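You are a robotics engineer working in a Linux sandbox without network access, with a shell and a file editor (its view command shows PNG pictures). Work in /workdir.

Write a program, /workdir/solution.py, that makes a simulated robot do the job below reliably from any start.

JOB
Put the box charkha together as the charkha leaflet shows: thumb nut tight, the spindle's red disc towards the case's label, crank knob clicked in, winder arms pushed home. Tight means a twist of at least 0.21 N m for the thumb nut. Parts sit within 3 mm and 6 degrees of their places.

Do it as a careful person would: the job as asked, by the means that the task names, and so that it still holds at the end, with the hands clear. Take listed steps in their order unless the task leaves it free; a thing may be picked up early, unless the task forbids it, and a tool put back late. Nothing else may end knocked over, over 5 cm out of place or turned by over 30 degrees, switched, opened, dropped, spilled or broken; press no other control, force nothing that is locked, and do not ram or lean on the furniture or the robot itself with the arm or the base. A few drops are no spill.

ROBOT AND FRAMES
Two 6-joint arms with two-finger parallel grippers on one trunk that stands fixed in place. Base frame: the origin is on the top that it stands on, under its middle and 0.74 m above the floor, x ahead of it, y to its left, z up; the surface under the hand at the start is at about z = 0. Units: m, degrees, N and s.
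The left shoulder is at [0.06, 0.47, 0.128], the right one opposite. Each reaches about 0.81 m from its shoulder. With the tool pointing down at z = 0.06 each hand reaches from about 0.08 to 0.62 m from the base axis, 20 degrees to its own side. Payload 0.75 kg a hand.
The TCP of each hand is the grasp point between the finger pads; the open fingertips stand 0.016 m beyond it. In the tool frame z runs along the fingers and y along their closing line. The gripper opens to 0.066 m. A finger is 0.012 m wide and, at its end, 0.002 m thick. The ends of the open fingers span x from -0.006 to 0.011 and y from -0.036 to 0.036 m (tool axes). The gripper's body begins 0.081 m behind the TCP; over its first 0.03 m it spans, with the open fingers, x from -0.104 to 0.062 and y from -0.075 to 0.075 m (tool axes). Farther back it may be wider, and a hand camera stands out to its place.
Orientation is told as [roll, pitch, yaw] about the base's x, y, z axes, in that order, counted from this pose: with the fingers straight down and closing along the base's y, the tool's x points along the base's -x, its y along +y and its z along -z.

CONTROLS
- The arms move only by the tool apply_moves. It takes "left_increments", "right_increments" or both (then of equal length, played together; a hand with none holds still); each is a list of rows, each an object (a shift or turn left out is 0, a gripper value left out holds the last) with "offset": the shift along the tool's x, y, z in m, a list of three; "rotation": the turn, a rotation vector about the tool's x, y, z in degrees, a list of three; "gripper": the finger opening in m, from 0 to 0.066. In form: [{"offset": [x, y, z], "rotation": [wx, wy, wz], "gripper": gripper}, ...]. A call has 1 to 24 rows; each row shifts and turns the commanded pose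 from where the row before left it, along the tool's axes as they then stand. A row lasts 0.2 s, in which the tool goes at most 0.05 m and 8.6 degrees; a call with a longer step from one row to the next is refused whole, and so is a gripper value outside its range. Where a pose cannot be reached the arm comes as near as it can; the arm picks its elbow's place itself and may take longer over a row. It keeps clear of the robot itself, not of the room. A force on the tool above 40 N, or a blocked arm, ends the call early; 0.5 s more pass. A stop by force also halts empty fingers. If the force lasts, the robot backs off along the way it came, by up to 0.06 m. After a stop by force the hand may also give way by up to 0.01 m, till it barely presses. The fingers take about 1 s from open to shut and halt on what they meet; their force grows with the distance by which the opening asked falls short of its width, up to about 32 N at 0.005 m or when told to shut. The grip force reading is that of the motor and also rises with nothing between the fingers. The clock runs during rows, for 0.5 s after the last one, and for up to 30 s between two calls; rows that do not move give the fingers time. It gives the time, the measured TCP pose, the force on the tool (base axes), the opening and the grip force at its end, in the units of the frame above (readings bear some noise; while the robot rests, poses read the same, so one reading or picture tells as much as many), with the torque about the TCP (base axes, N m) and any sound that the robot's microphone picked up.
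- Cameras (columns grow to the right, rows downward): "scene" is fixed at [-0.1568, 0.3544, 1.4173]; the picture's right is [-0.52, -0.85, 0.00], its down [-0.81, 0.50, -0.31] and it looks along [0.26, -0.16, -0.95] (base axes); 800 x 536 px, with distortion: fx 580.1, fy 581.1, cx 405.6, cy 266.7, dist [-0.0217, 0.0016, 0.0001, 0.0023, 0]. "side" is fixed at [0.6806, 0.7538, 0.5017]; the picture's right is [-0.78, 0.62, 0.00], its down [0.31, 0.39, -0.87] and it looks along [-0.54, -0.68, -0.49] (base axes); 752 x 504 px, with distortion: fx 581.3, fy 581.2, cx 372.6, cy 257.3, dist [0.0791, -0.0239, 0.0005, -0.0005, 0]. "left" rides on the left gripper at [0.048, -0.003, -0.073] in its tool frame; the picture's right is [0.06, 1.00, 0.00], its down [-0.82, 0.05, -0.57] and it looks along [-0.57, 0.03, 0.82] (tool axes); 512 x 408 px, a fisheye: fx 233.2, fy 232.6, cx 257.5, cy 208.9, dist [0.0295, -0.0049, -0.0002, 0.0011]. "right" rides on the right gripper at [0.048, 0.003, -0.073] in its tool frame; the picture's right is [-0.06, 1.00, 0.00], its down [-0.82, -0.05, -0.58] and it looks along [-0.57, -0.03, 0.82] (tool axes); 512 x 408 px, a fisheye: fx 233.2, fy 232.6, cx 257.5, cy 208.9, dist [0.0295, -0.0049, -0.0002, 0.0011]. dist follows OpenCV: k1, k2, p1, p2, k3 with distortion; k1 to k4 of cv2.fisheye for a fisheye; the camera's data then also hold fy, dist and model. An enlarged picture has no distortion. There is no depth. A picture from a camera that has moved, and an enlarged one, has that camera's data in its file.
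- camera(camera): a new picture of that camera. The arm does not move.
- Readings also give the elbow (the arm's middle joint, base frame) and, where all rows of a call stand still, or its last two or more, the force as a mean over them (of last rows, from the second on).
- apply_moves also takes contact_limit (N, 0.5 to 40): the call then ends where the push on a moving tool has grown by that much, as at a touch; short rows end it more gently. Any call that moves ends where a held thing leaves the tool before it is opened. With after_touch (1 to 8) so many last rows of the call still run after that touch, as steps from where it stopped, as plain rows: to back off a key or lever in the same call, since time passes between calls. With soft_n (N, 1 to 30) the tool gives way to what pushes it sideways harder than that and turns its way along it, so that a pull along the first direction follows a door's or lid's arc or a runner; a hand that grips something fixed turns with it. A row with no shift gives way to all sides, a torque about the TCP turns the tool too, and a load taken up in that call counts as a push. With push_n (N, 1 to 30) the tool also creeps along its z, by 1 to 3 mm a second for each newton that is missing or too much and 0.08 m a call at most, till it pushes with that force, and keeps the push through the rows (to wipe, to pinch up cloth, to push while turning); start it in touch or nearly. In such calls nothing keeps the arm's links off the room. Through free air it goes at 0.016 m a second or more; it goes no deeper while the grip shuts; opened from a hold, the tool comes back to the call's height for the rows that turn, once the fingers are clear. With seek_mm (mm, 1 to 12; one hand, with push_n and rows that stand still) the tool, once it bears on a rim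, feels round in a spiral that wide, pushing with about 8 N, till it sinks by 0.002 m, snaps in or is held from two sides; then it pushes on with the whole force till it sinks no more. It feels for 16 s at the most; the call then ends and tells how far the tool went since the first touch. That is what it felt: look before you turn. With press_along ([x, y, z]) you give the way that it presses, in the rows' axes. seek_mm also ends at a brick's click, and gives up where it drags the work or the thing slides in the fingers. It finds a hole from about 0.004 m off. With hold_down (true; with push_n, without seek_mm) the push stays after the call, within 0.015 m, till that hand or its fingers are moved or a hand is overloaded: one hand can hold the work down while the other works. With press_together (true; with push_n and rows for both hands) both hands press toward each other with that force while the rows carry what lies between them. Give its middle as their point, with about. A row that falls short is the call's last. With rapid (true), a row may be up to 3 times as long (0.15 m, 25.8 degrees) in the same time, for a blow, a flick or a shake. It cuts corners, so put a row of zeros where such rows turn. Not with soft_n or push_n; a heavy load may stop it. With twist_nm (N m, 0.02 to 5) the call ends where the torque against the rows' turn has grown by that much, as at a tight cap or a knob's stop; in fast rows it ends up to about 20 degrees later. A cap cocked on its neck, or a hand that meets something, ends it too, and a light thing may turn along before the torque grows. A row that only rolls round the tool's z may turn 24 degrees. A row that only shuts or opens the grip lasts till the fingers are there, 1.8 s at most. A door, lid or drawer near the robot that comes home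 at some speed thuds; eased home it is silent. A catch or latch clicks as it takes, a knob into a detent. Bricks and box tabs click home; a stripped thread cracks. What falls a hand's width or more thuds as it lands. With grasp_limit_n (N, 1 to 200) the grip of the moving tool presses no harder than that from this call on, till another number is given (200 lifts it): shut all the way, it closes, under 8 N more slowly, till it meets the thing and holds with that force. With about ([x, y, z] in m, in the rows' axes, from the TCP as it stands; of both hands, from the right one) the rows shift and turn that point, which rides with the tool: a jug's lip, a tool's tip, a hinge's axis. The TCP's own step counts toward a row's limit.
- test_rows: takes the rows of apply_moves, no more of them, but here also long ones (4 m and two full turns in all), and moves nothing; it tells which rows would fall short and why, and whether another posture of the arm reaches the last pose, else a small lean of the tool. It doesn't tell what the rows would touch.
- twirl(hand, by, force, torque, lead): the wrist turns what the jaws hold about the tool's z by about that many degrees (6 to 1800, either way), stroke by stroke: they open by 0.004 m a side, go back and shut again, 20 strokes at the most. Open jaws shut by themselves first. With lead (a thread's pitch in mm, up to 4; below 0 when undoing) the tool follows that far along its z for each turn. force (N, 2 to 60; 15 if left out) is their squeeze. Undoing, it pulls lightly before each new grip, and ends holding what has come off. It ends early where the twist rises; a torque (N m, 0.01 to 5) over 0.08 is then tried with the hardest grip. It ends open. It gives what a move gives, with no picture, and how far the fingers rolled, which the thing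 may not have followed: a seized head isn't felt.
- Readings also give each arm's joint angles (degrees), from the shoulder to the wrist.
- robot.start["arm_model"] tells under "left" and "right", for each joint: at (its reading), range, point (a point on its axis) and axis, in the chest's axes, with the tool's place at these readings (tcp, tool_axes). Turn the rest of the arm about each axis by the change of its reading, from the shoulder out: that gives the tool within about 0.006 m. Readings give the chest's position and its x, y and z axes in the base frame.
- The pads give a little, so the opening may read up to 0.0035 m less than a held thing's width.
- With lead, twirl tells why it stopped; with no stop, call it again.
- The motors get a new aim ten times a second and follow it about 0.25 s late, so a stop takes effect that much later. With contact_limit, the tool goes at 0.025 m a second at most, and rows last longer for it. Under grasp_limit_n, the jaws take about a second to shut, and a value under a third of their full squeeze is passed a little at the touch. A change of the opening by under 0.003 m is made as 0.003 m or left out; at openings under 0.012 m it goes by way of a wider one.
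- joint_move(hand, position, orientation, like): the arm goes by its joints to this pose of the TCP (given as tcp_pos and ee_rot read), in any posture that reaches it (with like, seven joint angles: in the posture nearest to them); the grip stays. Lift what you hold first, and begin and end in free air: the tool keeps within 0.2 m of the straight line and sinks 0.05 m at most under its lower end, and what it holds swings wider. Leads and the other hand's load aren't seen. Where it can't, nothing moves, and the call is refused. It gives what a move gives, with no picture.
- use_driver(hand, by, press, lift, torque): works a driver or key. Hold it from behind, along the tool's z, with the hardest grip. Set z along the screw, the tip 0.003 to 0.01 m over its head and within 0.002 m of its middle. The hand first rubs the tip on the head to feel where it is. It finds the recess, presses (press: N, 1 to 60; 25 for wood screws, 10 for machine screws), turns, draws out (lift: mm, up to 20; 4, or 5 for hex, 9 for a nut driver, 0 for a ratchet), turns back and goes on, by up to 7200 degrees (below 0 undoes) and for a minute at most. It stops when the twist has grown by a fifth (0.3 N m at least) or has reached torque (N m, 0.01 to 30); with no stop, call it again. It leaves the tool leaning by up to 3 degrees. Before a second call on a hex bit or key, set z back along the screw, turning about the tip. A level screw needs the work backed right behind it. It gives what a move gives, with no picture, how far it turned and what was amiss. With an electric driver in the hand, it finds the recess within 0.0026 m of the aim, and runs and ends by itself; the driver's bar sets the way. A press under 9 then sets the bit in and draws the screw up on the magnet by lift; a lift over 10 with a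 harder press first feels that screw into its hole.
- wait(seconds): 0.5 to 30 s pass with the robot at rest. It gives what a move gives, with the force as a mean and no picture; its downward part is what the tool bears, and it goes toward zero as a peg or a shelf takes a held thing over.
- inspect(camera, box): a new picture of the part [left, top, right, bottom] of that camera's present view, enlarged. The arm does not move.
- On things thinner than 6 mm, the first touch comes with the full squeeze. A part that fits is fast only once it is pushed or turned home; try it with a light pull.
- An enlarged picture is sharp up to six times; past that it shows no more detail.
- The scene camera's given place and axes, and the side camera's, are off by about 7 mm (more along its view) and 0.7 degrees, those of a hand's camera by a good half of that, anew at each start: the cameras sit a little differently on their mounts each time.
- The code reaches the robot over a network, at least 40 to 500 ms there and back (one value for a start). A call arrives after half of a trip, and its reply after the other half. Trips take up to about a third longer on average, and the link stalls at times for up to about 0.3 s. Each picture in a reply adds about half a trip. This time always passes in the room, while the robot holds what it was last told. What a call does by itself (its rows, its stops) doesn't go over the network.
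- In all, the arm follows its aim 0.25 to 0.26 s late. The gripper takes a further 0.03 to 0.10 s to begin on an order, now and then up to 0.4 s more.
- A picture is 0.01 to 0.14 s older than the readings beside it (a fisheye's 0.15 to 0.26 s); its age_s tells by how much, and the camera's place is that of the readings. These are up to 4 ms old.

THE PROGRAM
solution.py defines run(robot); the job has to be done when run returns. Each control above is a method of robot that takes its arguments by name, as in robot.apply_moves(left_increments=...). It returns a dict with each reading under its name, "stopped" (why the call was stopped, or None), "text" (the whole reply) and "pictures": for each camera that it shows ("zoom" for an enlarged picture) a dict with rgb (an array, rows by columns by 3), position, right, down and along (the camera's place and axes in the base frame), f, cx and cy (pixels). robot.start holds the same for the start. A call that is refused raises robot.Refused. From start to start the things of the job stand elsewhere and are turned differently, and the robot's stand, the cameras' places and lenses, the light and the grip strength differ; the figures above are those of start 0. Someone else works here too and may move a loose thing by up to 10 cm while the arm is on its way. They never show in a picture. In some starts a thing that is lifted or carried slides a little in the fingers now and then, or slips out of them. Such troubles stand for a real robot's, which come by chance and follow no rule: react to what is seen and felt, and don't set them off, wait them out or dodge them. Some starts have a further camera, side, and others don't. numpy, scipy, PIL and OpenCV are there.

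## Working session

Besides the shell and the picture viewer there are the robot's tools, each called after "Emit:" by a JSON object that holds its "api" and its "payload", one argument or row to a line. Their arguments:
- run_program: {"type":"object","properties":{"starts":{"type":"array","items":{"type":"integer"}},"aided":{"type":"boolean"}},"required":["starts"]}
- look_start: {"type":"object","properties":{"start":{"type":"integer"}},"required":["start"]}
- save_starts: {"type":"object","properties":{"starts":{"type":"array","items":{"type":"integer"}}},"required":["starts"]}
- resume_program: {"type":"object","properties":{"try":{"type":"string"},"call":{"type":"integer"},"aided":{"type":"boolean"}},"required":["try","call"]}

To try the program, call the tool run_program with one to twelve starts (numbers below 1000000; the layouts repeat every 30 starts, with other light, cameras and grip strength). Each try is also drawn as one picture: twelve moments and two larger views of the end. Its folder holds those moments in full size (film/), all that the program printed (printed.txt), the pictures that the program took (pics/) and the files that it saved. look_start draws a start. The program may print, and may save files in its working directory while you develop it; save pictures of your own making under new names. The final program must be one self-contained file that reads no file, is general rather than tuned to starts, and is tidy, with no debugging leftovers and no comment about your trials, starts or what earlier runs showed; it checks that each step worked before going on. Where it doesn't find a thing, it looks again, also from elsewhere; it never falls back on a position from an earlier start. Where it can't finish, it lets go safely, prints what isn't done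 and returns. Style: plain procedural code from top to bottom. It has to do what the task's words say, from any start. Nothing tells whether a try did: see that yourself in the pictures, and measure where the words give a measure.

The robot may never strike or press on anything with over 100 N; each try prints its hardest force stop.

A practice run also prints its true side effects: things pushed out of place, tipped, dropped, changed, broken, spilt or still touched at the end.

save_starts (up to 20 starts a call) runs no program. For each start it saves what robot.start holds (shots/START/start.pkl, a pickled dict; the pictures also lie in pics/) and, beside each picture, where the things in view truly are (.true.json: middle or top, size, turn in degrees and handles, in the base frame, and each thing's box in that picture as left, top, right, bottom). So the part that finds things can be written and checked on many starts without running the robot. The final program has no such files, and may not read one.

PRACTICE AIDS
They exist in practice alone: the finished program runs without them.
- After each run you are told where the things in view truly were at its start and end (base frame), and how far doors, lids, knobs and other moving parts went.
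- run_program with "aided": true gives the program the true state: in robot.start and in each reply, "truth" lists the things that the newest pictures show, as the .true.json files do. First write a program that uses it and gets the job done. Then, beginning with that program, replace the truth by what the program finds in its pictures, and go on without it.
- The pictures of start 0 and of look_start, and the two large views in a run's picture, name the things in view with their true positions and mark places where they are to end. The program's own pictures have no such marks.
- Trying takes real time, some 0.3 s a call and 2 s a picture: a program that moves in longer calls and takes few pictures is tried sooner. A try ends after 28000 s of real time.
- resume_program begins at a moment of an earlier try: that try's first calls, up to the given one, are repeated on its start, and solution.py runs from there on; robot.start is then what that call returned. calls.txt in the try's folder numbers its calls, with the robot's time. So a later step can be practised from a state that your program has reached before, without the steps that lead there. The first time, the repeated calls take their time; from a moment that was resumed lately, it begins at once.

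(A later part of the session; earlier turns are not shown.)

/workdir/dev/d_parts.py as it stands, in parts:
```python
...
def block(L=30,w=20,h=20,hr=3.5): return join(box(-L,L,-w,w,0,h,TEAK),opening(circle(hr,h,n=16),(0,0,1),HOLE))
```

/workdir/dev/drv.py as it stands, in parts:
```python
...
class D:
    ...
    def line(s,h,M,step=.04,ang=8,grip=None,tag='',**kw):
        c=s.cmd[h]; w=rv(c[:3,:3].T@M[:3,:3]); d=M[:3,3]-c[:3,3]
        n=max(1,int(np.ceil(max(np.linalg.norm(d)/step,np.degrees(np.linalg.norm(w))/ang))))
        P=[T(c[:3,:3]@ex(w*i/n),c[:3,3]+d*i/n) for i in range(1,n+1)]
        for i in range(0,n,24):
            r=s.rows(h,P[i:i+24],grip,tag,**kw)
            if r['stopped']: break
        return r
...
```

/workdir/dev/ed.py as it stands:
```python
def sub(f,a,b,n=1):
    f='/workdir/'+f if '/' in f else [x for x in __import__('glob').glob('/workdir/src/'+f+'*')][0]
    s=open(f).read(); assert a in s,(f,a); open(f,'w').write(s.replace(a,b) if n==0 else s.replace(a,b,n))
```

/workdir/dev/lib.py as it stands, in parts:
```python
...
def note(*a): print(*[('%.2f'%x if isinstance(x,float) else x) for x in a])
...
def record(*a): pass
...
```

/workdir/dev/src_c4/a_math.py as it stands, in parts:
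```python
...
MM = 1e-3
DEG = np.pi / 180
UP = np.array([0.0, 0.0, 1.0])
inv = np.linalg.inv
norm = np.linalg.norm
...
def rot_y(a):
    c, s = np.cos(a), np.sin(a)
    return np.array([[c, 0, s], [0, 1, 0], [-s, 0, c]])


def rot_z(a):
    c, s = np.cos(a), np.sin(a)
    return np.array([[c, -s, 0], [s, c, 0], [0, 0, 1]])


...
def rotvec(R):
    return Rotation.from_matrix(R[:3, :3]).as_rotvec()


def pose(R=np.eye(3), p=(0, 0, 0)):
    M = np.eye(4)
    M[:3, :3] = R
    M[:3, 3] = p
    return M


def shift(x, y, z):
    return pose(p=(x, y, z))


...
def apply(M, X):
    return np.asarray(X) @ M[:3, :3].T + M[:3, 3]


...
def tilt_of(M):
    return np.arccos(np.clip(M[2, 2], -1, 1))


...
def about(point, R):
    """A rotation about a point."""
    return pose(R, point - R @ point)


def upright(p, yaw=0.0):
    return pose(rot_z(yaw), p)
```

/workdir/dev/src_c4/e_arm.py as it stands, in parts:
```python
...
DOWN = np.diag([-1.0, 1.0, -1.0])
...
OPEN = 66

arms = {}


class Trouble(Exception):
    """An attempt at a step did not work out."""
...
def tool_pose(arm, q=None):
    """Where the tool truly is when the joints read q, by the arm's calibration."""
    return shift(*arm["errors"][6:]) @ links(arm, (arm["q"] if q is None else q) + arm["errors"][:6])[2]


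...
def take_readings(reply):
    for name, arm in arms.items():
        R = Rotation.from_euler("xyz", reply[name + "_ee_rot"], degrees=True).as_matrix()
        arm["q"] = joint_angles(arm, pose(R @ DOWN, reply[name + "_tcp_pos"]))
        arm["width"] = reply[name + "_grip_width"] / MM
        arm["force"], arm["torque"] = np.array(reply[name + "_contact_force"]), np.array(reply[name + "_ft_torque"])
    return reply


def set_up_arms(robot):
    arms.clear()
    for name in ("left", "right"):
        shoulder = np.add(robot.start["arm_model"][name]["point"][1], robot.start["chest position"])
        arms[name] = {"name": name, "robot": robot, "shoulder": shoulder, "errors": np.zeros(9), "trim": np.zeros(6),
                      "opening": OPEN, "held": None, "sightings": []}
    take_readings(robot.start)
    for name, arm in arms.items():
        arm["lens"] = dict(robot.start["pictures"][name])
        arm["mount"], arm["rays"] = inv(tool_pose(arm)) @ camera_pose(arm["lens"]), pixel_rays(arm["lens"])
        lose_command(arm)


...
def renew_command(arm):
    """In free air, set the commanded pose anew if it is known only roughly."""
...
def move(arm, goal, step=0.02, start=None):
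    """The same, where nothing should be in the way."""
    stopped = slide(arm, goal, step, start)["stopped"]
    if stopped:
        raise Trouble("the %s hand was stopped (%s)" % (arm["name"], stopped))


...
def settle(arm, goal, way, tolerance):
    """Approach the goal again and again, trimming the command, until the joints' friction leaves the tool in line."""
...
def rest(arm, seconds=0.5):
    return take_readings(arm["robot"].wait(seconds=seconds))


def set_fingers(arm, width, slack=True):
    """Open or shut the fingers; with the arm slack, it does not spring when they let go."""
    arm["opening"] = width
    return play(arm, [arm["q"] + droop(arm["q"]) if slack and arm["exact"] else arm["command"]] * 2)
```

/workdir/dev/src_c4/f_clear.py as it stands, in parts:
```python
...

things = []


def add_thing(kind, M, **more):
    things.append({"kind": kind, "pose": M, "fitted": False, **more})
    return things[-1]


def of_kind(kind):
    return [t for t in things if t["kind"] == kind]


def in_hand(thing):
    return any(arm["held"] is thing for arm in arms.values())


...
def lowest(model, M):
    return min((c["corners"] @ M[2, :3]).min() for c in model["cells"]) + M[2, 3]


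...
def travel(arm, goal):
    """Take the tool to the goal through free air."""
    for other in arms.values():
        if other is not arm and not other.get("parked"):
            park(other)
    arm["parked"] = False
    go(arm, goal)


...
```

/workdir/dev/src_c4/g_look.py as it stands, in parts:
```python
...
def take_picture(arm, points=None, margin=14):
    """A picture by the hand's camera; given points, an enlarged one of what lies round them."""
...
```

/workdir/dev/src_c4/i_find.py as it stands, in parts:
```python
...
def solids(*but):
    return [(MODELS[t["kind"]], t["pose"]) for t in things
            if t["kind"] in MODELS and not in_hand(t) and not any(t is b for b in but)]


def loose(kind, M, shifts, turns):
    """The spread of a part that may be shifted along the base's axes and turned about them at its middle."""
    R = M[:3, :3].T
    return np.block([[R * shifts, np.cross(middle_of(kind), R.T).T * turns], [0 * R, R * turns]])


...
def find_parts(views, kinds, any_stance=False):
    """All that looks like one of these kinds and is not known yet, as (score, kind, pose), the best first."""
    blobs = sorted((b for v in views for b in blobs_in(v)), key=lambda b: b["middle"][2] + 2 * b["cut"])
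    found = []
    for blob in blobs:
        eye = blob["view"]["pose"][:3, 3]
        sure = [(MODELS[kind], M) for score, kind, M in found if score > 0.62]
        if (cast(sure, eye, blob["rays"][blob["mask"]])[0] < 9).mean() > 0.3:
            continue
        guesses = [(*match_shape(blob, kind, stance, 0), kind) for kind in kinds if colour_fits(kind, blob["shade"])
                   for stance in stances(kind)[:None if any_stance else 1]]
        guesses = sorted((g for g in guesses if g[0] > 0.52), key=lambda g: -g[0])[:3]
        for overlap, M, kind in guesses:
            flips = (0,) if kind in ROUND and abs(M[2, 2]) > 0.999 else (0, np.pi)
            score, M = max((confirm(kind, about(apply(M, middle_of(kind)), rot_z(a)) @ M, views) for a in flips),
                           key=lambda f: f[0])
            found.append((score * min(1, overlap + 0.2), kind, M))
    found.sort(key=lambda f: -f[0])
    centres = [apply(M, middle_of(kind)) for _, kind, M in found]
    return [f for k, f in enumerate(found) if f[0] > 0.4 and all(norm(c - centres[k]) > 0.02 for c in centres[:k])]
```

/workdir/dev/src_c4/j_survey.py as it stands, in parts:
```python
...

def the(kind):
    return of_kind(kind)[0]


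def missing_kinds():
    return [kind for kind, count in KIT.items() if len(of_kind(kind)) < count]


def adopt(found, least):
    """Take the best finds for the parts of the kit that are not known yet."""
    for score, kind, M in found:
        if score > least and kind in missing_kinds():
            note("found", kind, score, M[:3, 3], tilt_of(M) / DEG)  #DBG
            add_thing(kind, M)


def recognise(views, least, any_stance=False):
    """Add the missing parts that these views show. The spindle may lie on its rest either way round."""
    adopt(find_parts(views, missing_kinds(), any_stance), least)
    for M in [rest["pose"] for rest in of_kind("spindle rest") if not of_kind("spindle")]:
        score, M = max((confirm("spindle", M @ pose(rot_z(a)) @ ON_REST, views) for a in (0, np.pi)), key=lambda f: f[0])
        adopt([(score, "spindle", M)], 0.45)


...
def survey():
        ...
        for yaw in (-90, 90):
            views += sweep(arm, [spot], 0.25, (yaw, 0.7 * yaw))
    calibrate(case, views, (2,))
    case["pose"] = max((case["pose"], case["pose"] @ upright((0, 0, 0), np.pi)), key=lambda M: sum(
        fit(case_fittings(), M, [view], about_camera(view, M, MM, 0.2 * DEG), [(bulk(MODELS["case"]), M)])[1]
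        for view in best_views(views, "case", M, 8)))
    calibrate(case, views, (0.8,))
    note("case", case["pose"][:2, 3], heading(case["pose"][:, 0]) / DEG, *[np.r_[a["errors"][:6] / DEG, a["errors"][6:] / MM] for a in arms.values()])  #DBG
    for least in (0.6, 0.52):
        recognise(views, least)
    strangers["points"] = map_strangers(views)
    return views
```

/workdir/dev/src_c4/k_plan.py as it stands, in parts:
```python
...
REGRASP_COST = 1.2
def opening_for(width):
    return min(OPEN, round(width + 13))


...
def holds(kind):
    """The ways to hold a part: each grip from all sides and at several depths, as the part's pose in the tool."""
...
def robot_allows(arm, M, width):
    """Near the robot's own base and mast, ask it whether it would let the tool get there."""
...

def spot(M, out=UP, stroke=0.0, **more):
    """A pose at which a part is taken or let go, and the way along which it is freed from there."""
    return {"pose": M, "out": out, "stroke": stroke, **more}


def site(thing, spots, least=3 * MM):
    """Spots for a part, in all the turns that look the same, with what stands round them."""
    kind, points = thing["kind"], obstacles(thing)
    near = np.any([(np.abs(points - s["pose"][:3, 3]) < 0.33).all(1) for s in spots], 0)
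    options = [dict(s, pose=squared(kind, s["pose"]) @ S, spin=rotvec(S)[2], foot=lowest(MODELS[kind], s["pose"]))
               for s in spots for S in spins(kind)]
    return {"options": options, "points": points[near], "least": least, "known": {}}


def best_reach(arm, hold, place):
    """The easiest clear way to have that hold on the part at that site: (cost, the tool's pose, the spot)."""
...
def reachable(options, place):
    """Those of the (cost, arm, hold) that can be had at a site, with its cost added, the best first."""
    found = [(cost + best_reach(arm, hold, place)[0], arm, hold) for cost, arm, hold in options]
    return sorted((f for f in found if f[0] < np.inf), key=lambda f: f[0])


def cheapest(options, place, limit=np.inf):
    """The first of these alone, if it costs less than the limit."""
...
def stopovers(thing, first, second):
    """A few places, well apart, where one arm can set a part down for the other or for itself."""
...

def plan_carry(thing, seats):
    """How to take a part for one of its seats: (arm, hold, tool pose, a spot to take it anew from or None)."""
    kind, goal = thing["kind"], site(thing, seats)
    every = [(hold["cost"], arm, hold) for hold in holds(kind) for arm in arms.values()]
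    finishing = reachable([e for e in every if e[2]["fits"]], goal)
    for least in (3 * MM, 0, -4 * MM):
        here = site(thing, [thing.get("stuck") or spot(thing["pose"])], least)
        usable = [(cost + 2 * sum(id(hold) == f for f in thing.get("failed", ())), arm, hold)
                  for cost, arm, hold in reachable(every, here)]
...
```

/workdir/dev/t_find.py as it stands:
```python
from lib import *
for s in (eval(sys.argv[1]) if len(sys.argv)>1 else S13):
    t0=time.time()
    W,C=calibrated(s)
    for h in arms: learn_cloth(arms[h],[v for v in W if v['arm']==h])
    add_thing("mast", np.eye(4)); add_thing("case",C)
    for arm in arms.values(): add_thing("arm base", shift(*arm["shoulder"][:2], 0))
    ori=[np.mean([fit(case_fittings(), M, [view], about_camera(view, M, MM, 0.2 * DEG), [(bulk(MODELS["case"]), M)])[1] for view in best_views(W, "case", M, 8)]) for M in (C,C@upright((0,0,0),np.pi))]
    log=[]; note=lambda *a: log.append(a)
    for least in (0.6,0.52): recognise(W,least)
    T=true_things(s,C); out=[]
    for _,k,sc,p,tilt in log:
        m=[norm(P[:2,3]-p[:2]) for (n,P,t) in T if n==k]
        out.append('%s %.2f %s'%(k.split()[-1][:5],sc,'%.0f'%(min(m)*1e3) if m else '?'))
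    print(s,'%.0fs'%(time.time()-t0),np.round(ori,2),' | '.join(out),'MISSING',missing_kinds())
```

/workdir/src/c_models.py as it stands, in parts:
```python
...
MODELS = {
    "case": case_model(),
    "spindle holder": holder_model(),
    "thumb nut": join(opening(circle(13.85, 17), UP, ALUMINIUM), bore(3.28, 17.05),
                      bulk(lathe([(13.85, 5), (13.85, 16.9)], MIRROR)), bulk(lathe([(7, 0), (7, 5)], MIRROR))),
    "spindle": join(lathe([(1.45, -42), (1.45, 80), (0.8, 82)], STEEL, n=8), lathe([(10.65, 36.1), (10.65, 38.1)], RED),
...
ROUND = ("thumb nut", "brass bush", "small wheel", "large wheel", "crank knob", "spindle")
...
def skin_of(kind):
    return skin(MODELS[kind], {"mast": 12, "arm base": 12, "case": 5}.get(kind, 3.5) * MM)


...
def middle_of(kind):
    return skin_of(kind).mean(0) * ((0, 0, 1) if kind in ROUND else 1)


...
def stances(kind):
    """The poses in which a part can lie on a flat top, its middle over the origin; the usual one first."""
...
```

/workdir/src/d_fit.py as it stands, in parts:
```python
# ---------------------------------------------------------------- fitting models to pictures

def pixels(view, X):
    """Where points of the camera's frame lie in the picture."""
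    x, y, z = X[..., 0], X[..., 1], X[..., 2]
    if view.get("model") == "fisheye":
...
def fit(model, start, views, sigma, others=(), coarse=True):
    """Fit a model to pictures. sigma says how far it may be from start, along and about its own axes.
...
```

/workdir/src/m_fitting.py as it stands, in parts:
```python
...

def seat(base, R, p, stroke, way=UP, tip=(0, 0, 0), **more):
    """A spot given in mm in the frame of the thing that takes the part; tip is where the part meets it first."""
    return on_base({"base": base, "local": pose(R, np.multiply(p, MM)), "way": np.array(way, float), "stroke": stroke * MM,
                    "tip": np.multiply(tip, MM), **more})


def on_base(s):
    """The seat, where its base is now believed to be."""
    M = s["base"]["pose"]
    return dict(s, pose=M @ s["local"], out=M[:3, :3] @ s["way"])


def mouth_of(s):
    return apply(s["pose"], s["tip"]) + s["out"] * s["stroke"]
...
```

```bash
cd /workdir/dev; rm -rf src_c5; cp -r ../src src_c5; python3 - <<'E'
from ed import sub
sub('d_','''    """How much of a measured change in tone goes with the expected step; with none expected, most of it."""
    return (change * step).sum(-1) + 0.75 * norm(change, axis=-1) * ~step.any(-1)''','''    """How much of a measured change in tone counts: all that goes with the expected step, else a part of it."""
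    return np.maximum((change * step).sum(-1), np.where(step.any(-1), 0.6, 0.75) * norm(change, axis=-1))''')
E
(python3 t_find.py "[0,1,6,9,14]" > o1.txt 2>&1 & python3 t_find.py "[15,17,21,26,29]" > o2.txt 2>&1; wait); cat o1.txt o2.txt | cut -c1-330
```

```text
found thumb nut 1.00 [ 0.09 -0.09 -0.  ] 0.00
found large wheel 0.94 [ 0.25 -0.27  0.  ] 0.02
found knob block 0.93 [ 0.43 -0.09  0.  ] 0.01
found winder hub 0.93 [ 0.4   0.39 -0.  ] 0.01
found winder arm 0.93 [0.03 0.34 0.  ] 0.00
found winder arm 0.87 [0.2  0.33 0.  ] 0.00
found small wheel 0.85 [ 0.44 -0.33  0.  ] 0.01
found spindle holder 0.84 [0.42 0.23 0.  ] 0.01
found brass bush 0.82 [ 0.37 -0.19 -0.  ] 0.00
found spindle rest 0.81 [ 0.38  0.02 -0.  ] 0.00
found winder arm 0.80 [0.03 0.11 0.  ] 0.00
found crank knob 0.74 [0.45 0.   0.01] 86.35
found brass bush 0.69 [ 0.08  0.07 -0.  ] 0.00
found winder arm 0.66 [0.14 0.07 0.  ] 0.00
found spindle 0.91 [0.38 0.02 0.02] 90.00
0 17s [0.88 0.23]  MISSING []
found knob block 0.95 [ 0.49  0.05 -0.  ] 0.00
found small wheel 0.93 [ 0.38 -0.12 -0.  ] 0.02
found thumb nut 0.91 [ 0.18  0.09 -0.  ] 0.00
found large wheel 0.91 [ 0.15 -0.12  0.  ] 0.00
found winder hub 0.85 [ 0.49  0.48 -0.  ] 0.01
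found spindle holder 0.84 [0.45 0.35 0.  ] 0.00
found crank knob 0.81 [0.43 0.1  0.01] 86.36
found winder arm 0.80 [0.28 0.47 0.  ] 0.00
found spindle rest 0.79 [ 0.43  0.18 -0.  ] 0.00
found brass bush 0.75 [ 0.51  0.17 -0.  ] 0.00
found brass bush 0.70 [ 0.13  0.15 -0.  ] 0.00
found winder arm 0.68 [0.2  0.54 0.  ] 0.00
found winder arm 0.64 [0.4 0.6 0. ] 0.00
found winder arm 0.61 [0.48 0.57 0.  ] 0.00
found spindle 0.83 [0.43 0.18 0.02] 90.00
1 23s [0.88 0.27]  MISSING []
found thumb nut 1.00 [ 0.16  0.02 -0.  ] 0.00
found knob block 0.98 [ 0.49 -0.04 -0.  ] 0.00
found large wheel 0.96 [ 0.2  -0.21  0.  ] 0.01
found small wheel 0.94 [ 0.36 -0.24  0.  ] 0.00
found brass bush 0.91 [ 0.09  0.08 -0.  ] 0.00
found brass bush 0.90 [ 0.42 -0.09 -0.  ] 0.00
found winder hub 0.88 [ 0.43  0.37 -0.  ] 0.00
found spindle holder 0.86 [ 0.44  0.27 -0.  ] 0.00
found spindle rest 0.85 [ 0.46  0.06 -0.  ] 0.00
found crank knob 0.84 [0.38 0.04 0.01] 86.35
found winder arm 0.81 [0.31 0.34 0.  ] 0.00
found winder arm 0.81 [0.51 0.16 0.  ] 0.00
found winder arm 0.77 [0.54 0.39 0.  ] 0.00
found winder arm 0.71 [0.21 0.4  0.  ] 0.00
found spindle 0.91 [0.46 0.06 0.02] 90.00
6 21s [0.87 0.23]  MISSING []
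found large wheel 0.97 [ 0.22 -0.28  0.  ] 0.01
found knob block 0.95 [ 0.49 -0.1  -0.  ] 0.00
found winder hub 0.95 [ 0.34  0.44 -0.  ] 0.01
found brass bush 0.93 [ 0.47 -0.17 -0.  ] 0.00
found small wheel 0.93 [ 0.38 -0.25  0.  ] 0.00
found winder arm 0.92 [0.13 0.06 0.  ] 0.00
found spindle holder 0.91 [0.44 0.24 0.  ] 0.00
found winder arm 0.88 [0.52 0.32 0.  ] 0.00
found spindle rest 0.85 [ 0.46  0.05 -0.  ] 0.00
found winder arm 0.84 [0.1  0.27 0.  ] 0.00
found brass bush 0.82 [ 0.14 -0.08 -0.  ] 0.00
found crank knob 0.81 [ 0.38 -0.32  0.01] 86.36
found winder arm 0.73 [0.29 0.34 0.  ] 0.00
found thumb nut 0.70 [ 0.59 -0.26 -0.  ] 0.00
found spindle 0.88 [0.46 0.05 0.02] 90.00
9 15s [0.9  0.23]  MISSING []
found thumb nut 1.00 [ 0.17  0.   -0.  ] 0.00
found knob block 0.98 [ 0.49 -0.04 -0.  ] 0.00
found small wheel 0.97 [ 0.45 -0.2   0.  ] 0.00
found large wheel 0.95 [ 0.11 -0.24  0.  ] 0.01
found brass bush 0.91 [ 0.24 -0.19 -0.  ] 0.00
found winder hub 0.91 [ 0.49  0.38 -0.  ] 0.01
found winder arm 0.88 [0.3  0.35 0.  ] 0.00
found crank knob 0.87 [ 0.21 -0.07  0.01] 86.36
found spindle rest 0.85 [ 0.42  0.02 -0.  ] 0.00
found spindle holder 0.85 [0.46 0.23 0.  ] 0.01
found winder arm 0.78 [0.37 0.36 0.  ] 0.00
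found brass bush 0.69 [ 0.16  0.08 -0.  ] 0.00
found winder arm 0.67 [0.34 0.48 0.  ] 0.00
found winder arm 0.63 [0.23 0.36 0.  ] 0.00
found spindle 0.85 [0.42 0.02 0.02] 90.00
14 17s [0.86 0.25]  MISSING []
found large wheel 0.96 [ 0.08 -0.27  0.  ] 0.01
found small wheel 0.94 [ 0.26 -0.31  0.  ] 0.01
found thumb nut 0.93 [ 0.39 -0.17 -0.  ] 0.00
found winder hub 0.91 [ 0.4   0.29 -0.  ] 0.01
found winder arm 0.87 [0.02 0.12 0.  ] 0.00
found winder arm 0.84 [0.28 0.32 0.  ] 0.00
found spindle holder 0.84 [0.44 0.18 0.  ] 0.01
found winder arm 0.82 [ 0.09 -0.08  0.  ] 0.00
found brass bush 0.81 [ 0.38  0.04 -0.  ] 0.00
found knob block 0.80 [ 0.41 -0.05 -0.  ] 0.00
found brass bush 0.76 [ 0.14 -0.02 -0.  ] 0.00
found spindle rest 0.75 [ 0.44  0.04 -0.  ] 0.01
found winder arm 0.75 [0.5  0.33 0.  ] 0.00
found spindle 0.91 [0.44 0.04 0.02] 89.99
found crank knob 0.82 [ 0.39 -0.1   0.01] 86.35
15 17s [0.89 0.25]  MISSING []
found thumb nut 1.00 [ 0.49 -0.27 -0.  ] 0.00
found large wheel 0.97 [ 0.12 -0.3   0.  ] 0.01
found knob block 0.94 [ 0.44 -0.1  -0.  ] 0.01
found winder arm 0.91 [0.02 0.27 0.  ] 0.00
found crank knob 0.91 [0.47 0.17 0.01] 86.35
found spindle holder 0.90 [ 0.06  0.15 -0.  ] 0.01
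found small wheel 0.88 [ 0.41 -0.2   0.  ] 0.01
found winder arm 0.86 [0.45 0.29 0.  ] 0.00
found brass bush 0.85 [ 0.38 -0.12 -0.  ] 0.00
found spindle rest 0.82 [ 0.4   0.03 -0.  ] 0.00
found brass bush 0.78 [ 0.34 -0.34 -0.  ] 0.00
found winder arm 0.76 [0.24 0.37 0.  ] 0.00
found winder hub 0.76 [ 0.31  0.29 -0.  ] 0.00
found winder arm 0.73 [ 0.33  0.44 -0.  ] 0.00
found spindle 0.89 [0.4  0.03 0.02] 90.00
17 15s [0.88 0.25]  MISSING []
found thumb nut 1.00 [ 0.42 -0.11 -0.  ] 0.00
found knob block 0.93 [ 0.49 -0.05 -0.  ] 0.00
found small wheel 0.92 [ 0.49 -0.27  0.  ] 0.01
found large wheel 0.92 [ 0.24 -0.22  0.  ] 0.02
found winder hub 0.86 [ 0.41  0.45 -0.  ] 0.01
found spindle holder 0.86 [ 0.44  0.28 -0.  ] 0.00
found spindle rest 0.83 [ 0.45  0.13 -0.  ] 0.00
found brass bush 0.81 [ 0.49  0.06 -0.  ] 0.00
found winder arm 0.78 [0.17 0.29 0.  ] 0.00
found brass bush 0.77 [ 0.49  0.01 -0.  ] 0.00
found winder arm 0.77 [0.58 0.4  0.  ] 0.00
found winder arm 0.75 [0.35 0.36 0.  ] 0.00
found crank knob 0.73 [ 0.42 -0.05  0.01] 86.35
found winder arm 0.65 [0.21 0.41 0.  ] 0.00
found spindle 0.85 [0.45 0.13 0.02] 90.00
21 21s [0.92 0.26]  MISSING []
found large wheel 0.96 [ 0.05 -0.25  0.  ] 0.01
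found small wheel 0.94 [ 0.46 -0.23  0.  ] 0.00
found winder hub 0.93 [ 0.52  0.34 -0.  ] 0.00
found knob block 0.89 [ 0.44 -0.09 -0.  ] 0.00
found thumb nut 0.86 [ 0.37 -0.1  -0.  ] 0.00
found winder arm 0.82 [0.16 0.3  0.  ] 0.00
found spindle holder 0.82 [ 0.02  0.2  -0.  ] 0.00
found brass bush 0.79 [ 0.39 -0.33 -0.  ] 0.00
found winder arm 0.77 [0.29 0.36 0.  ] 0.00
found spindle rest 0.75 [ 0.43  0.04 -0.  ] 0.00
found crank knob 0.74 [ 0.35 -0.29  0.01] 86.35
found brass bush 0.73 [ 0.27 -0.24 -0.  ] 0.00
found winder arm 0.63 [0.41 0.35 0.  ] 0.00
found winder arm 0.61 [0.41 0.2  0.  ] 0.00
found spindle 0.84 [0.43 0.04 0.02] 90.00
26 18s [0.88 0.21]  MISSING []
found knob block 0.98 [ 0.44 -0.09 -0.  ] 0.00
found small wheel 0.96 [ 0.48 -0.27 -0.  ] 0.00
found large wheel 0.95 [ 0.28 -0.3  -0.  ] 0.02
found brass bush 0.91 [ 0.44 -0.18 -0.  ] 0.00
found crank knob 0.91 [ 0.14 -0.12  0.01] 86.35
found spindle holder 0.89 [-0.    0.27 -0.  ] 0.00
found brass bush 0.88 [ 0.37 -0.15 -0.  ] 0.00
found spindle rest 0.84 [ 0.38  0.07 -0.  ] 0.01
found thumb nut 0.81 [ 0.44 -0.37 -0.  ] 0.00
found winder hub 0.79 [ 0.4   0.21 -0.  ] 0.00
found winder arm 0.75 [0.4  0.42 0.  ] 0.00
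found winder arm 0.74 [0.17 0.35 0.  ] 0.00
found winder arm 0.72 [0.46 0.15 0.  ] 0.00
found winder arm 0.67 [0.37 0.33 0.  ] 0.00
found spindle 0.85 [0.38 0.07 0.02] 90.00
29 15s [0.88 0.24]  MISSING []
```

```bash
cd /workdir/dev; python3 - <<'E'
from ed import sub
# sounds
sub('e_','''arms = {}
''','''arms = {}
sounds = []
''')
sub('e_','''        arm["force"], arm["torque"] = np.array(reply[name + "_contact_force"]), np.array(reply[name + "_ft_torque"])
    return reply''','''        arm["force"], arm["torque"] = np.array(reply[name + "_contact_force"]), np.array(reply[name + "_ft_torque"])
    sounds.extend(line for line in reply.get("text", "").split("\\n") if line.startswith("heard"))
    return reply''')
sub('e_','''"opening": OPEN, "held": None, "sightings": []}''','''"opening": OPEN, "held": None, "parked": False, "sightings": []}''')
sub('f_','''things = []

''','''things = []
last_seen = {}

''')
sub('f_','''def in_hand(thing):''','''def the(kind):
    return of_kind(kind)[0]


def forget(thing):
    last_seen[thing["kind"]] = apply(thing["pose"], middle_of(thing["kind"]))
    things[:] = [t for t in things if t is not thing]


def relocate(thing, M):
    """Set a thing's pose, and take along all that sits on it."""
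    change = M @ inv(thing["pose"])
    for other in things:
        if "seat" in other and other["seat"]["base"] is thing:
            relocate(other, change @ other["pose"])
    thing["pose"] = M


def in_hand(thing):''')
sub('f_','''not other.get("parked")''','''not other["parked"]''')
sub('j_','''def the(kind):
    return of_kind(kind)[0]


''','')
sub('j_','''            add_thing(kind, M)
''','''            add_thing(kind, M)
            strangers = the("strangers")
            apart = cKDTree(apply(M, skin_of(kind))[:, :2]).query(strangers["points"][:, :2])[0]
            strangers["points"] = strangers["points"][(apart > 25 * MM) | (strangers["points"][:, 2] > 0.07)]
''')
sub('j_','adopt([(score, "spindle", M)], 0.45)','adopt([(score, "spindle", M)], SURE)')
sub('j_','for least in (0.6, 0.52):','for least in (0.68, 0.56):')
sub('d_','''# ---------------------------------------------------------------- fitting models to pictures
''','''# ---------------------------------------------------------------- fitting models to pictures

SURE = 0.5  # the share of a model's outline that has to lie on edges for a fit to be believed

''')
sub('i_','if score > 0.62]','if score > 0.66]')
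sub('i_','if f[0] > 0.4 and','if f[0] > SURE and')
sub('i_','''centres[:k])]


''','''centres[:k])]
''')
# planning
s=open('../src/k_plan.py').read()
i=s.index('def plan_carry')
s=s[:i]+'''def rests(kind, places, stance):
    """Spots at these places for a part in one stance, turned every way."""
    turns = 1 if kind in ROUND and abs(stance[2, 2]) > 0.999 else 12
    return [spot(upright(p, k * 30 * DEG) @ stance) for p in places for k in range(turns)]


def like_usual(kind, M):
    """How near a part at M is to its usual stance, from -1 to 1."""
    return M[2, :3] @ stances(kind)[0][2, :3]


def ways_to_take(thing, every):
    """The holds that can be had on a part where it is, and its site; with less room to spare if need be."""
    s = on_base(thing["seat"]) if "seat" in thing else spot(None)
    for least in (3 * MM, 0, -4 * MM):
        here = site(thing, [spot(thing["pose"], s["out"], s["stroke"])], least)
        usable = sorted(((cost + 2 * thing.get("failed", []).count(id(hold)), arm, hold)
                         for cost, arm, hold in reachable(every, here)), key=lambda u: u[0])[:150]
        usable = [u for u in usable if robot_allows(u[1], best_reach(*u[1:], here)[1], u[2]["width"])]
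        if usable:
            return usable, here
    raise Trouble("no hand can take the %s" % thing["kind"])


def plan_carry(thing, seats):
    """How to take a part for one of its seats: (arm, hold, tool pose, a spot to take it anew from or None)."""
    kind, goal = thing["kind"], site(thing, seats)
    every = [(hold["cost"], arm, hold) for hold in holds(kind) for arm in arms.values()]
    finishing = reachable([e for e in every if e[2]["fits"]], goal)
    if not finishing:
        goal = site(thing, seats, 0)
        finishing = reachable([e for e in every if e[2]["fits"]], goal)
    if not finishing:
        raise Trouble("no hand can get the %s to its seat" % kind)
    usable, here = ways_to_take(thing, every)
    best = (*cheapest([u for u in usable if u[2]["fits"]], goal), None)
    floor = usable[0][0] + finishing[0][0] + REGRASP_COST
    pairs = [(a, b) for a in arms.values() for b in arms.values()
             if any(u[1] is a for u in usable) and any(f[1] is b for f in finishing)]
    places = [(rank, tuple(p)) for pair in pairs if best[0] > floor for rank, p in enumerate(stopovers(thing, *pair))]
    for rank, p in sorted(places):
        for rest_spot in rests(kind, [p], stances(kind)[0]):
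            if best[0] > floor + 0.3 * rank:
                between = site(thing, [rest_spot])
                second = cheapest(finishing, between, best[0] - usable[0][0] - REGRASP_COST)
                first = second[1] and cheapest(usable, between, best[0] - second[0] - REGRASP_COST)
                if first and first[1]:
                    best = (first[0] + second[0] + REGRASP_COST, *first[1:], best_reach(*first[1:], between)[2])
    for stance in sorted(stances(kind), key=lambda stance: -like_usual(kind, stance)):
        if best[1] is None and like_usual(kind, stance) > like_usual(kind, thing["pose"]) - 0.1:
            between = site(thing, rests(kind, stopovers(thing, usable[0][1], usable[0][1]), stance))
            first = cheapest(usable, between)
            best = (*first, first[1] and best_reach(*first[1:], between)[2])
    cost, arm, hold, stopover = best
    if arm is None:
        raise Trouble("no grasp gets the %s to its place" % kind)
    note("plan", kind, cost, arm["name"], "goal" if stopover is None else stopover["pose"][:3, 3], "width", hold["width"], "depth", hold["cost"], "least", here["least"] / MM, "tilt", tilt_of(best_reach(arm, hold, here)[1] @ pose(DOWN)) / DEG)  #DBG
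    return arm, hold, best_reach(arm, hold, here)[1], stopover
'''
s=s.replace('''def site(thing, spots''','''def seat(base, R, p, stroke, way=UP, tip=(0, 0, 0), **more):
    """A spot given in mm in the frame of the thing that takes the part; tip is where the part meets it first."""
    return on_base({"base": base, "local": pose(R, np.multiply(p, MM)), "way": np.array(way, float),
                    "stroke": stroke * MM, "tip": np.multiply(tip, MM), **more})


def on_base(s):
    """The seat, where its base is now believed to be."""
    M = s["base"]["pose"]
    return dict(s, pose=M @ s["local"], out=M[:3, :3] @ s["way"])


def site(thing, spots''')
s=s.replace('''def spot(M, out=UP, stroke=0.0, **more):''','''def spot(M, out=UP, stroke=0.0):''').replace('''"stroke": stroke, **more}''','''"stroke": stroke}''')
open('../src/k_plan.py','w').write(s)
E
cat > ../src/l_handle.py <<'E'


# ---------------------------------------------------------------- taking and putting down

PINCH = np.array([2, 0, 10]) * MM


def above(M, height, way=UP):
    return shift(*way * height) @ M


def place_of(thing):
    """Where a part is, on the table or in a hand."""
    for arm in arms.values():
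        if arm["held"] is thing:
            return tool_pose(arm) @ thing["grip"]
    return thing["pose"]


def close_up(arm, kind, M, margin=16):
    return take_picture(arm, apply(M, skin_of(kind)), margin)


def look_closely(arm, thing):
    """Measure anew where a part lies, and whether it lies end for end. It is forgotten if it is not there."""
    kind, M = thing["kind"], thing["pose"]
    rest(arm)
    view = close_up(arm, kind, M, 22)
    lean = 0.3 if any(M[2, :3] @ stance[2, :3] > 0.999 for stance in stances(kind)) or "seat" in thing else 2
    fits = []
    for turn in (0,) if kind in ROUND and abs(M[2, 2]) > 0.9 else (0, np.pi):
        start = about(apply(M, middle_of(kind)), rot_z(turn)) @ M
        spread = loose(kind, start, np.array([3, 3, 1.5]) * MM, np.array([lean, lean, 3]) * DEG)
        seen, score, _ = fit(MODELS[kind], start, [view], spread, solids(thing))
        fits.append((score - 0.03 * turn, seen))
    score, seen = max(fits, key=lambda f: f[0])
    note("  look", kind, [round(f[0], 2) for f in fits], (seen - M)[:3, 3] / MM, M[:3, :3] @ rotvec(inv(M) @ seen) / DEG)  #DBG
    record("look", kind, M, seen, score, [view], spread)  #DBG
    if score < SURE:
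        forget(thing)
        raise Trouble("the %s is not where it was" % kind)
    thing["pose"] = seen


def holding(arm):
    """Whether the fingers stand as far apart as the held part is wide."""
    width = arm["held"]["width"]
    return max(0.3 * width, width - 6) < arm["width"] < width + 4


def check_hold(arm):
    if not holding(arm):
        raise Trouble("the %s is not held as it should be" % arm["held"]["kind"])


def measure_grip(arm, doubt, views=()):
    """Fit the held part in the pictures, to see how it sits in the fingers; it may have slid or swung there."""
    thing = arm["held"]
    kind, tool, K = thing["kind"], tool_pose(arm), inv(thing["grip"])
    views = [*views, close_up(arm, kind, place_of(thing), 22)]
    R, shifts, turns = K[:3, :3], np.array([1.5, 0.6, 1.2]) * MM, np.array([0.6, 2.5, 1.2]) * DEG
    spread = np.block([[R * shifts, np.cross(apply(K, PINCH), R.T).T * turns], [0 * R, R * turns]])
    seen, score, _ = fit(MODELS[kind], place_of(thing), views, doubt * spread, solids())
    sag = tool[2, :3] * (-1, 0, -1)
    for swings in ((0, -9, 9), (-18, 18, -28, 28, -40, 40)):
        if score > thing.get("grip score", 0.75) - 0.07 and (doubt < 1 or len(swings) > 3):
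            break
        for swing, slid in ((swing, slid) for swing in swings for slid in (0, 5 * MM)):
            start = tool @ shift(*sag * slid) @ about(PINCH, rot_y(swing * DEG)) @ thing["grip"]
            M, better, _ = fit(MODELS[kind], start, views, 1.5 * spread, solids())
            if better > score + 0.04:
                seen, score, _ = fit(MODELS[kind], M, views, 0.7 * spread, solids())
    moved = inv(tool) @ seen @ K
    note("  grip", kind, score, (apply(moved, PINCH) - PINCH) / MM, rotvec(moved) / DEG, "w", arm["width"])  #DBG
    record("grip", kind, place_of(thing), seen, score, views, spread)  #DBG
    if score > SURE - 0.05:
        thing["grip"], thing["grip score"] = inv(tool) @ seen, score
    return score > SURE - 0.05


def let_go(arm):
    """Open the fingers and draw the hand straight up."""
    thing = arm["held"]
    thing["pose"] = place_of(thing)
    arm["held"] = None
    set_fingers(arm, opening_for(thing["width"]))
    move(arm, above(tool_pose(arm), 35 * MM), 6 * MM)
    renew_command(arm)


def come_down(arm, thing, M):
    """Bring the tool to the pose M on a part, measuring the part on the way. Returns what the tool misses it by."""
    planned = thing["pose"]
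    travel(arm, above(M, 40 * MM))
    look_closely(arm, thing)
    if norm(rotvec(inv(planned) @ thing["pose"])) > 20 * DEG:
        raise Trouble("the %s is turned" % thing["kind"])
    M = thing["pose"] @ inv(planned) @ M
    settle(arm, above(M, 18 * MM), -UP, 1.2 * MM)
    move(arm, M, 4 * MM, above(M, 18 * MM))
    return (inv(M) @ tool_pose(arm))[:3, 3]


def grasp(arm, thing, hold, M):
    thing["failed"] = [*thing.get("failed", ()), id(hold)]
    arm["opening"] = opening_for(hold["width"])
    off = come_down(arm, thing, M)
    note("  at grasp", off / MM)  #DBG
    if norm(off) > 5 * MM:
        raise Trouble("the fingers do not get down to the %s" % thing["kind"])
    set_fingers(arm, 0)
    thing.update(grip=shift(0, off[1], 0) @ inv(tool_pose(arm)) @ thing["pose"], width=hold["width"])
    thing.pop("grip score", None)
    arm["held"] = thing
    if not holding(arm):
        let_go(arm)
        raise Trouble("the fingers miss the %s" % thing["kind"])


def lift(arm):
    """Draw the held part off the table, or off the seat that it has begun to go on."""
    thing = arm["held"]
    s = on_base(thing["seat"]) if "seat" in thing else spot(thing["pose"])
    out_by = (place_of(thing) - s["pose"])[:3, 3] @ s["out"]
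    move(arm, above(tool_pose(arm), max(0, s["stroke"] + 20 * MM - out_by), s["out"]), 8 * MM)
    thing.pop("seat", None)
    rest(arm)


def reach_with_load(arm, spots):
    """The tool's pose, and the spot, for putting down what the hand holds."""
    thing = arm["held"]
    _, M, s = best_reach(arm, thing, site(thing, spots, -1 * MM))
    if M is None:
        raise Trouble("the %s sits badly in the fingers" % thing["kind"])
    return M, s


def set_down(arm, M, where):
    """Put the held part down at a spot, for which the tool's pose is M."""
    thing = arm["held"]
    travel(arm, above(M, 22 * MM))
    rest(arm)
    if arm["width"] < EMPTY:
        raise Trouble("the %s has slipped out" % thing["kind"])
    measure_grip(arm, 1)
    if norm(rotvec(inv(M) @ where["pose"] @ inv(thing["grip"]))) < 12 * DEG:
        M = where["pose"] @ inv(thing["grip"])
    M = above(M, lowest(MODELS[thing["kind"]], where["pose"]) - lowest(MODELS[thing["kind"]], M @ thing["grip"]))
    settle(arm, above(M, 10 * MM), -UP, 2 * MM)
    move(arm, above(M, -3 * MM), 3 * MM, above(M, 10 * MM))
    note("  set down", (tool_pose(arm) - M)[:3, 3] / MM)  #DBG
    let_go(arm)
    thing.update(pose=shift(*(thing["pose"] - where["pose"])[:2, 3], 0) @ where["pose"], failed=[])
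    look_closely(arm, thing)


def put_aside(arm):
    """Set the held part down in a free place: in its usual stance if that can be done, else as it hangs."""
    thing = arm["held"]
    kind, places, now = thing["kind"], stopovers(thing, arm, arm), place_of(thing)
    hanging = shift(*-now[:2, 3], -lowest(MODELS[kind], now)) @ now
    for stance in [*sorted(stances(kind), key=lambda stance: -like_usual(kind, stance)), hanging]:
        _, M, where = best_reach(arm, thing, site(thing, rests(kind, places, stance), -1 * MM))
        if M is not None:
            return set_down(arm, M, where)
    raise Trouble("there is no place to put the %s down" % kind)


def clear_hands():
    """After a mishap, see to it that both hands are empty."""
    for arm in arms.values():
        thing = arm["held"]
        if thing:
            rest(arm)
            if arm["width"] < EMPTY:
                thing["pose"], arm["held"] = place_of(thing), None
                forget(thing)
            else:
                if "seat" in thing:
                    lift(arm)
                put_aside(arm)


def fetch(kind, seats):
    """Get a part of this kind into a hand that can fit it, setting it down on the way if need be."""
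    for _ in range(5):
        thing = min((t for t in of_kind(kind) if not t["fitted"]),
                    key=lambda t: ("seat" not in t, len(t.get("failed", ())), -t["pose"][2, 3] // 0.01))
        thing["failed"] = [*thing.get("failed", ()), None]
        arm, hold, M, stopover = plan_carry(thing, seats)
        grasp(arm, thing, hold, M)
        lift(arm)
        check_hold(arm)
        measure_grip(arm, 1)
        thing["failed"] = thing["failed"][:-2]
        if stopover is None:
            return arm
        set_down(arm, *reach_with_load(arm, [stopover]))
    raise Trouble("the %s does not get into the right hand" % kind)
E
python3 - <<'E'
from ed import sub
sub('e_','OPEN = 66\n','OPEN, EMPTY = 66, 1.5\n')
E
```

```text
(no output)
```

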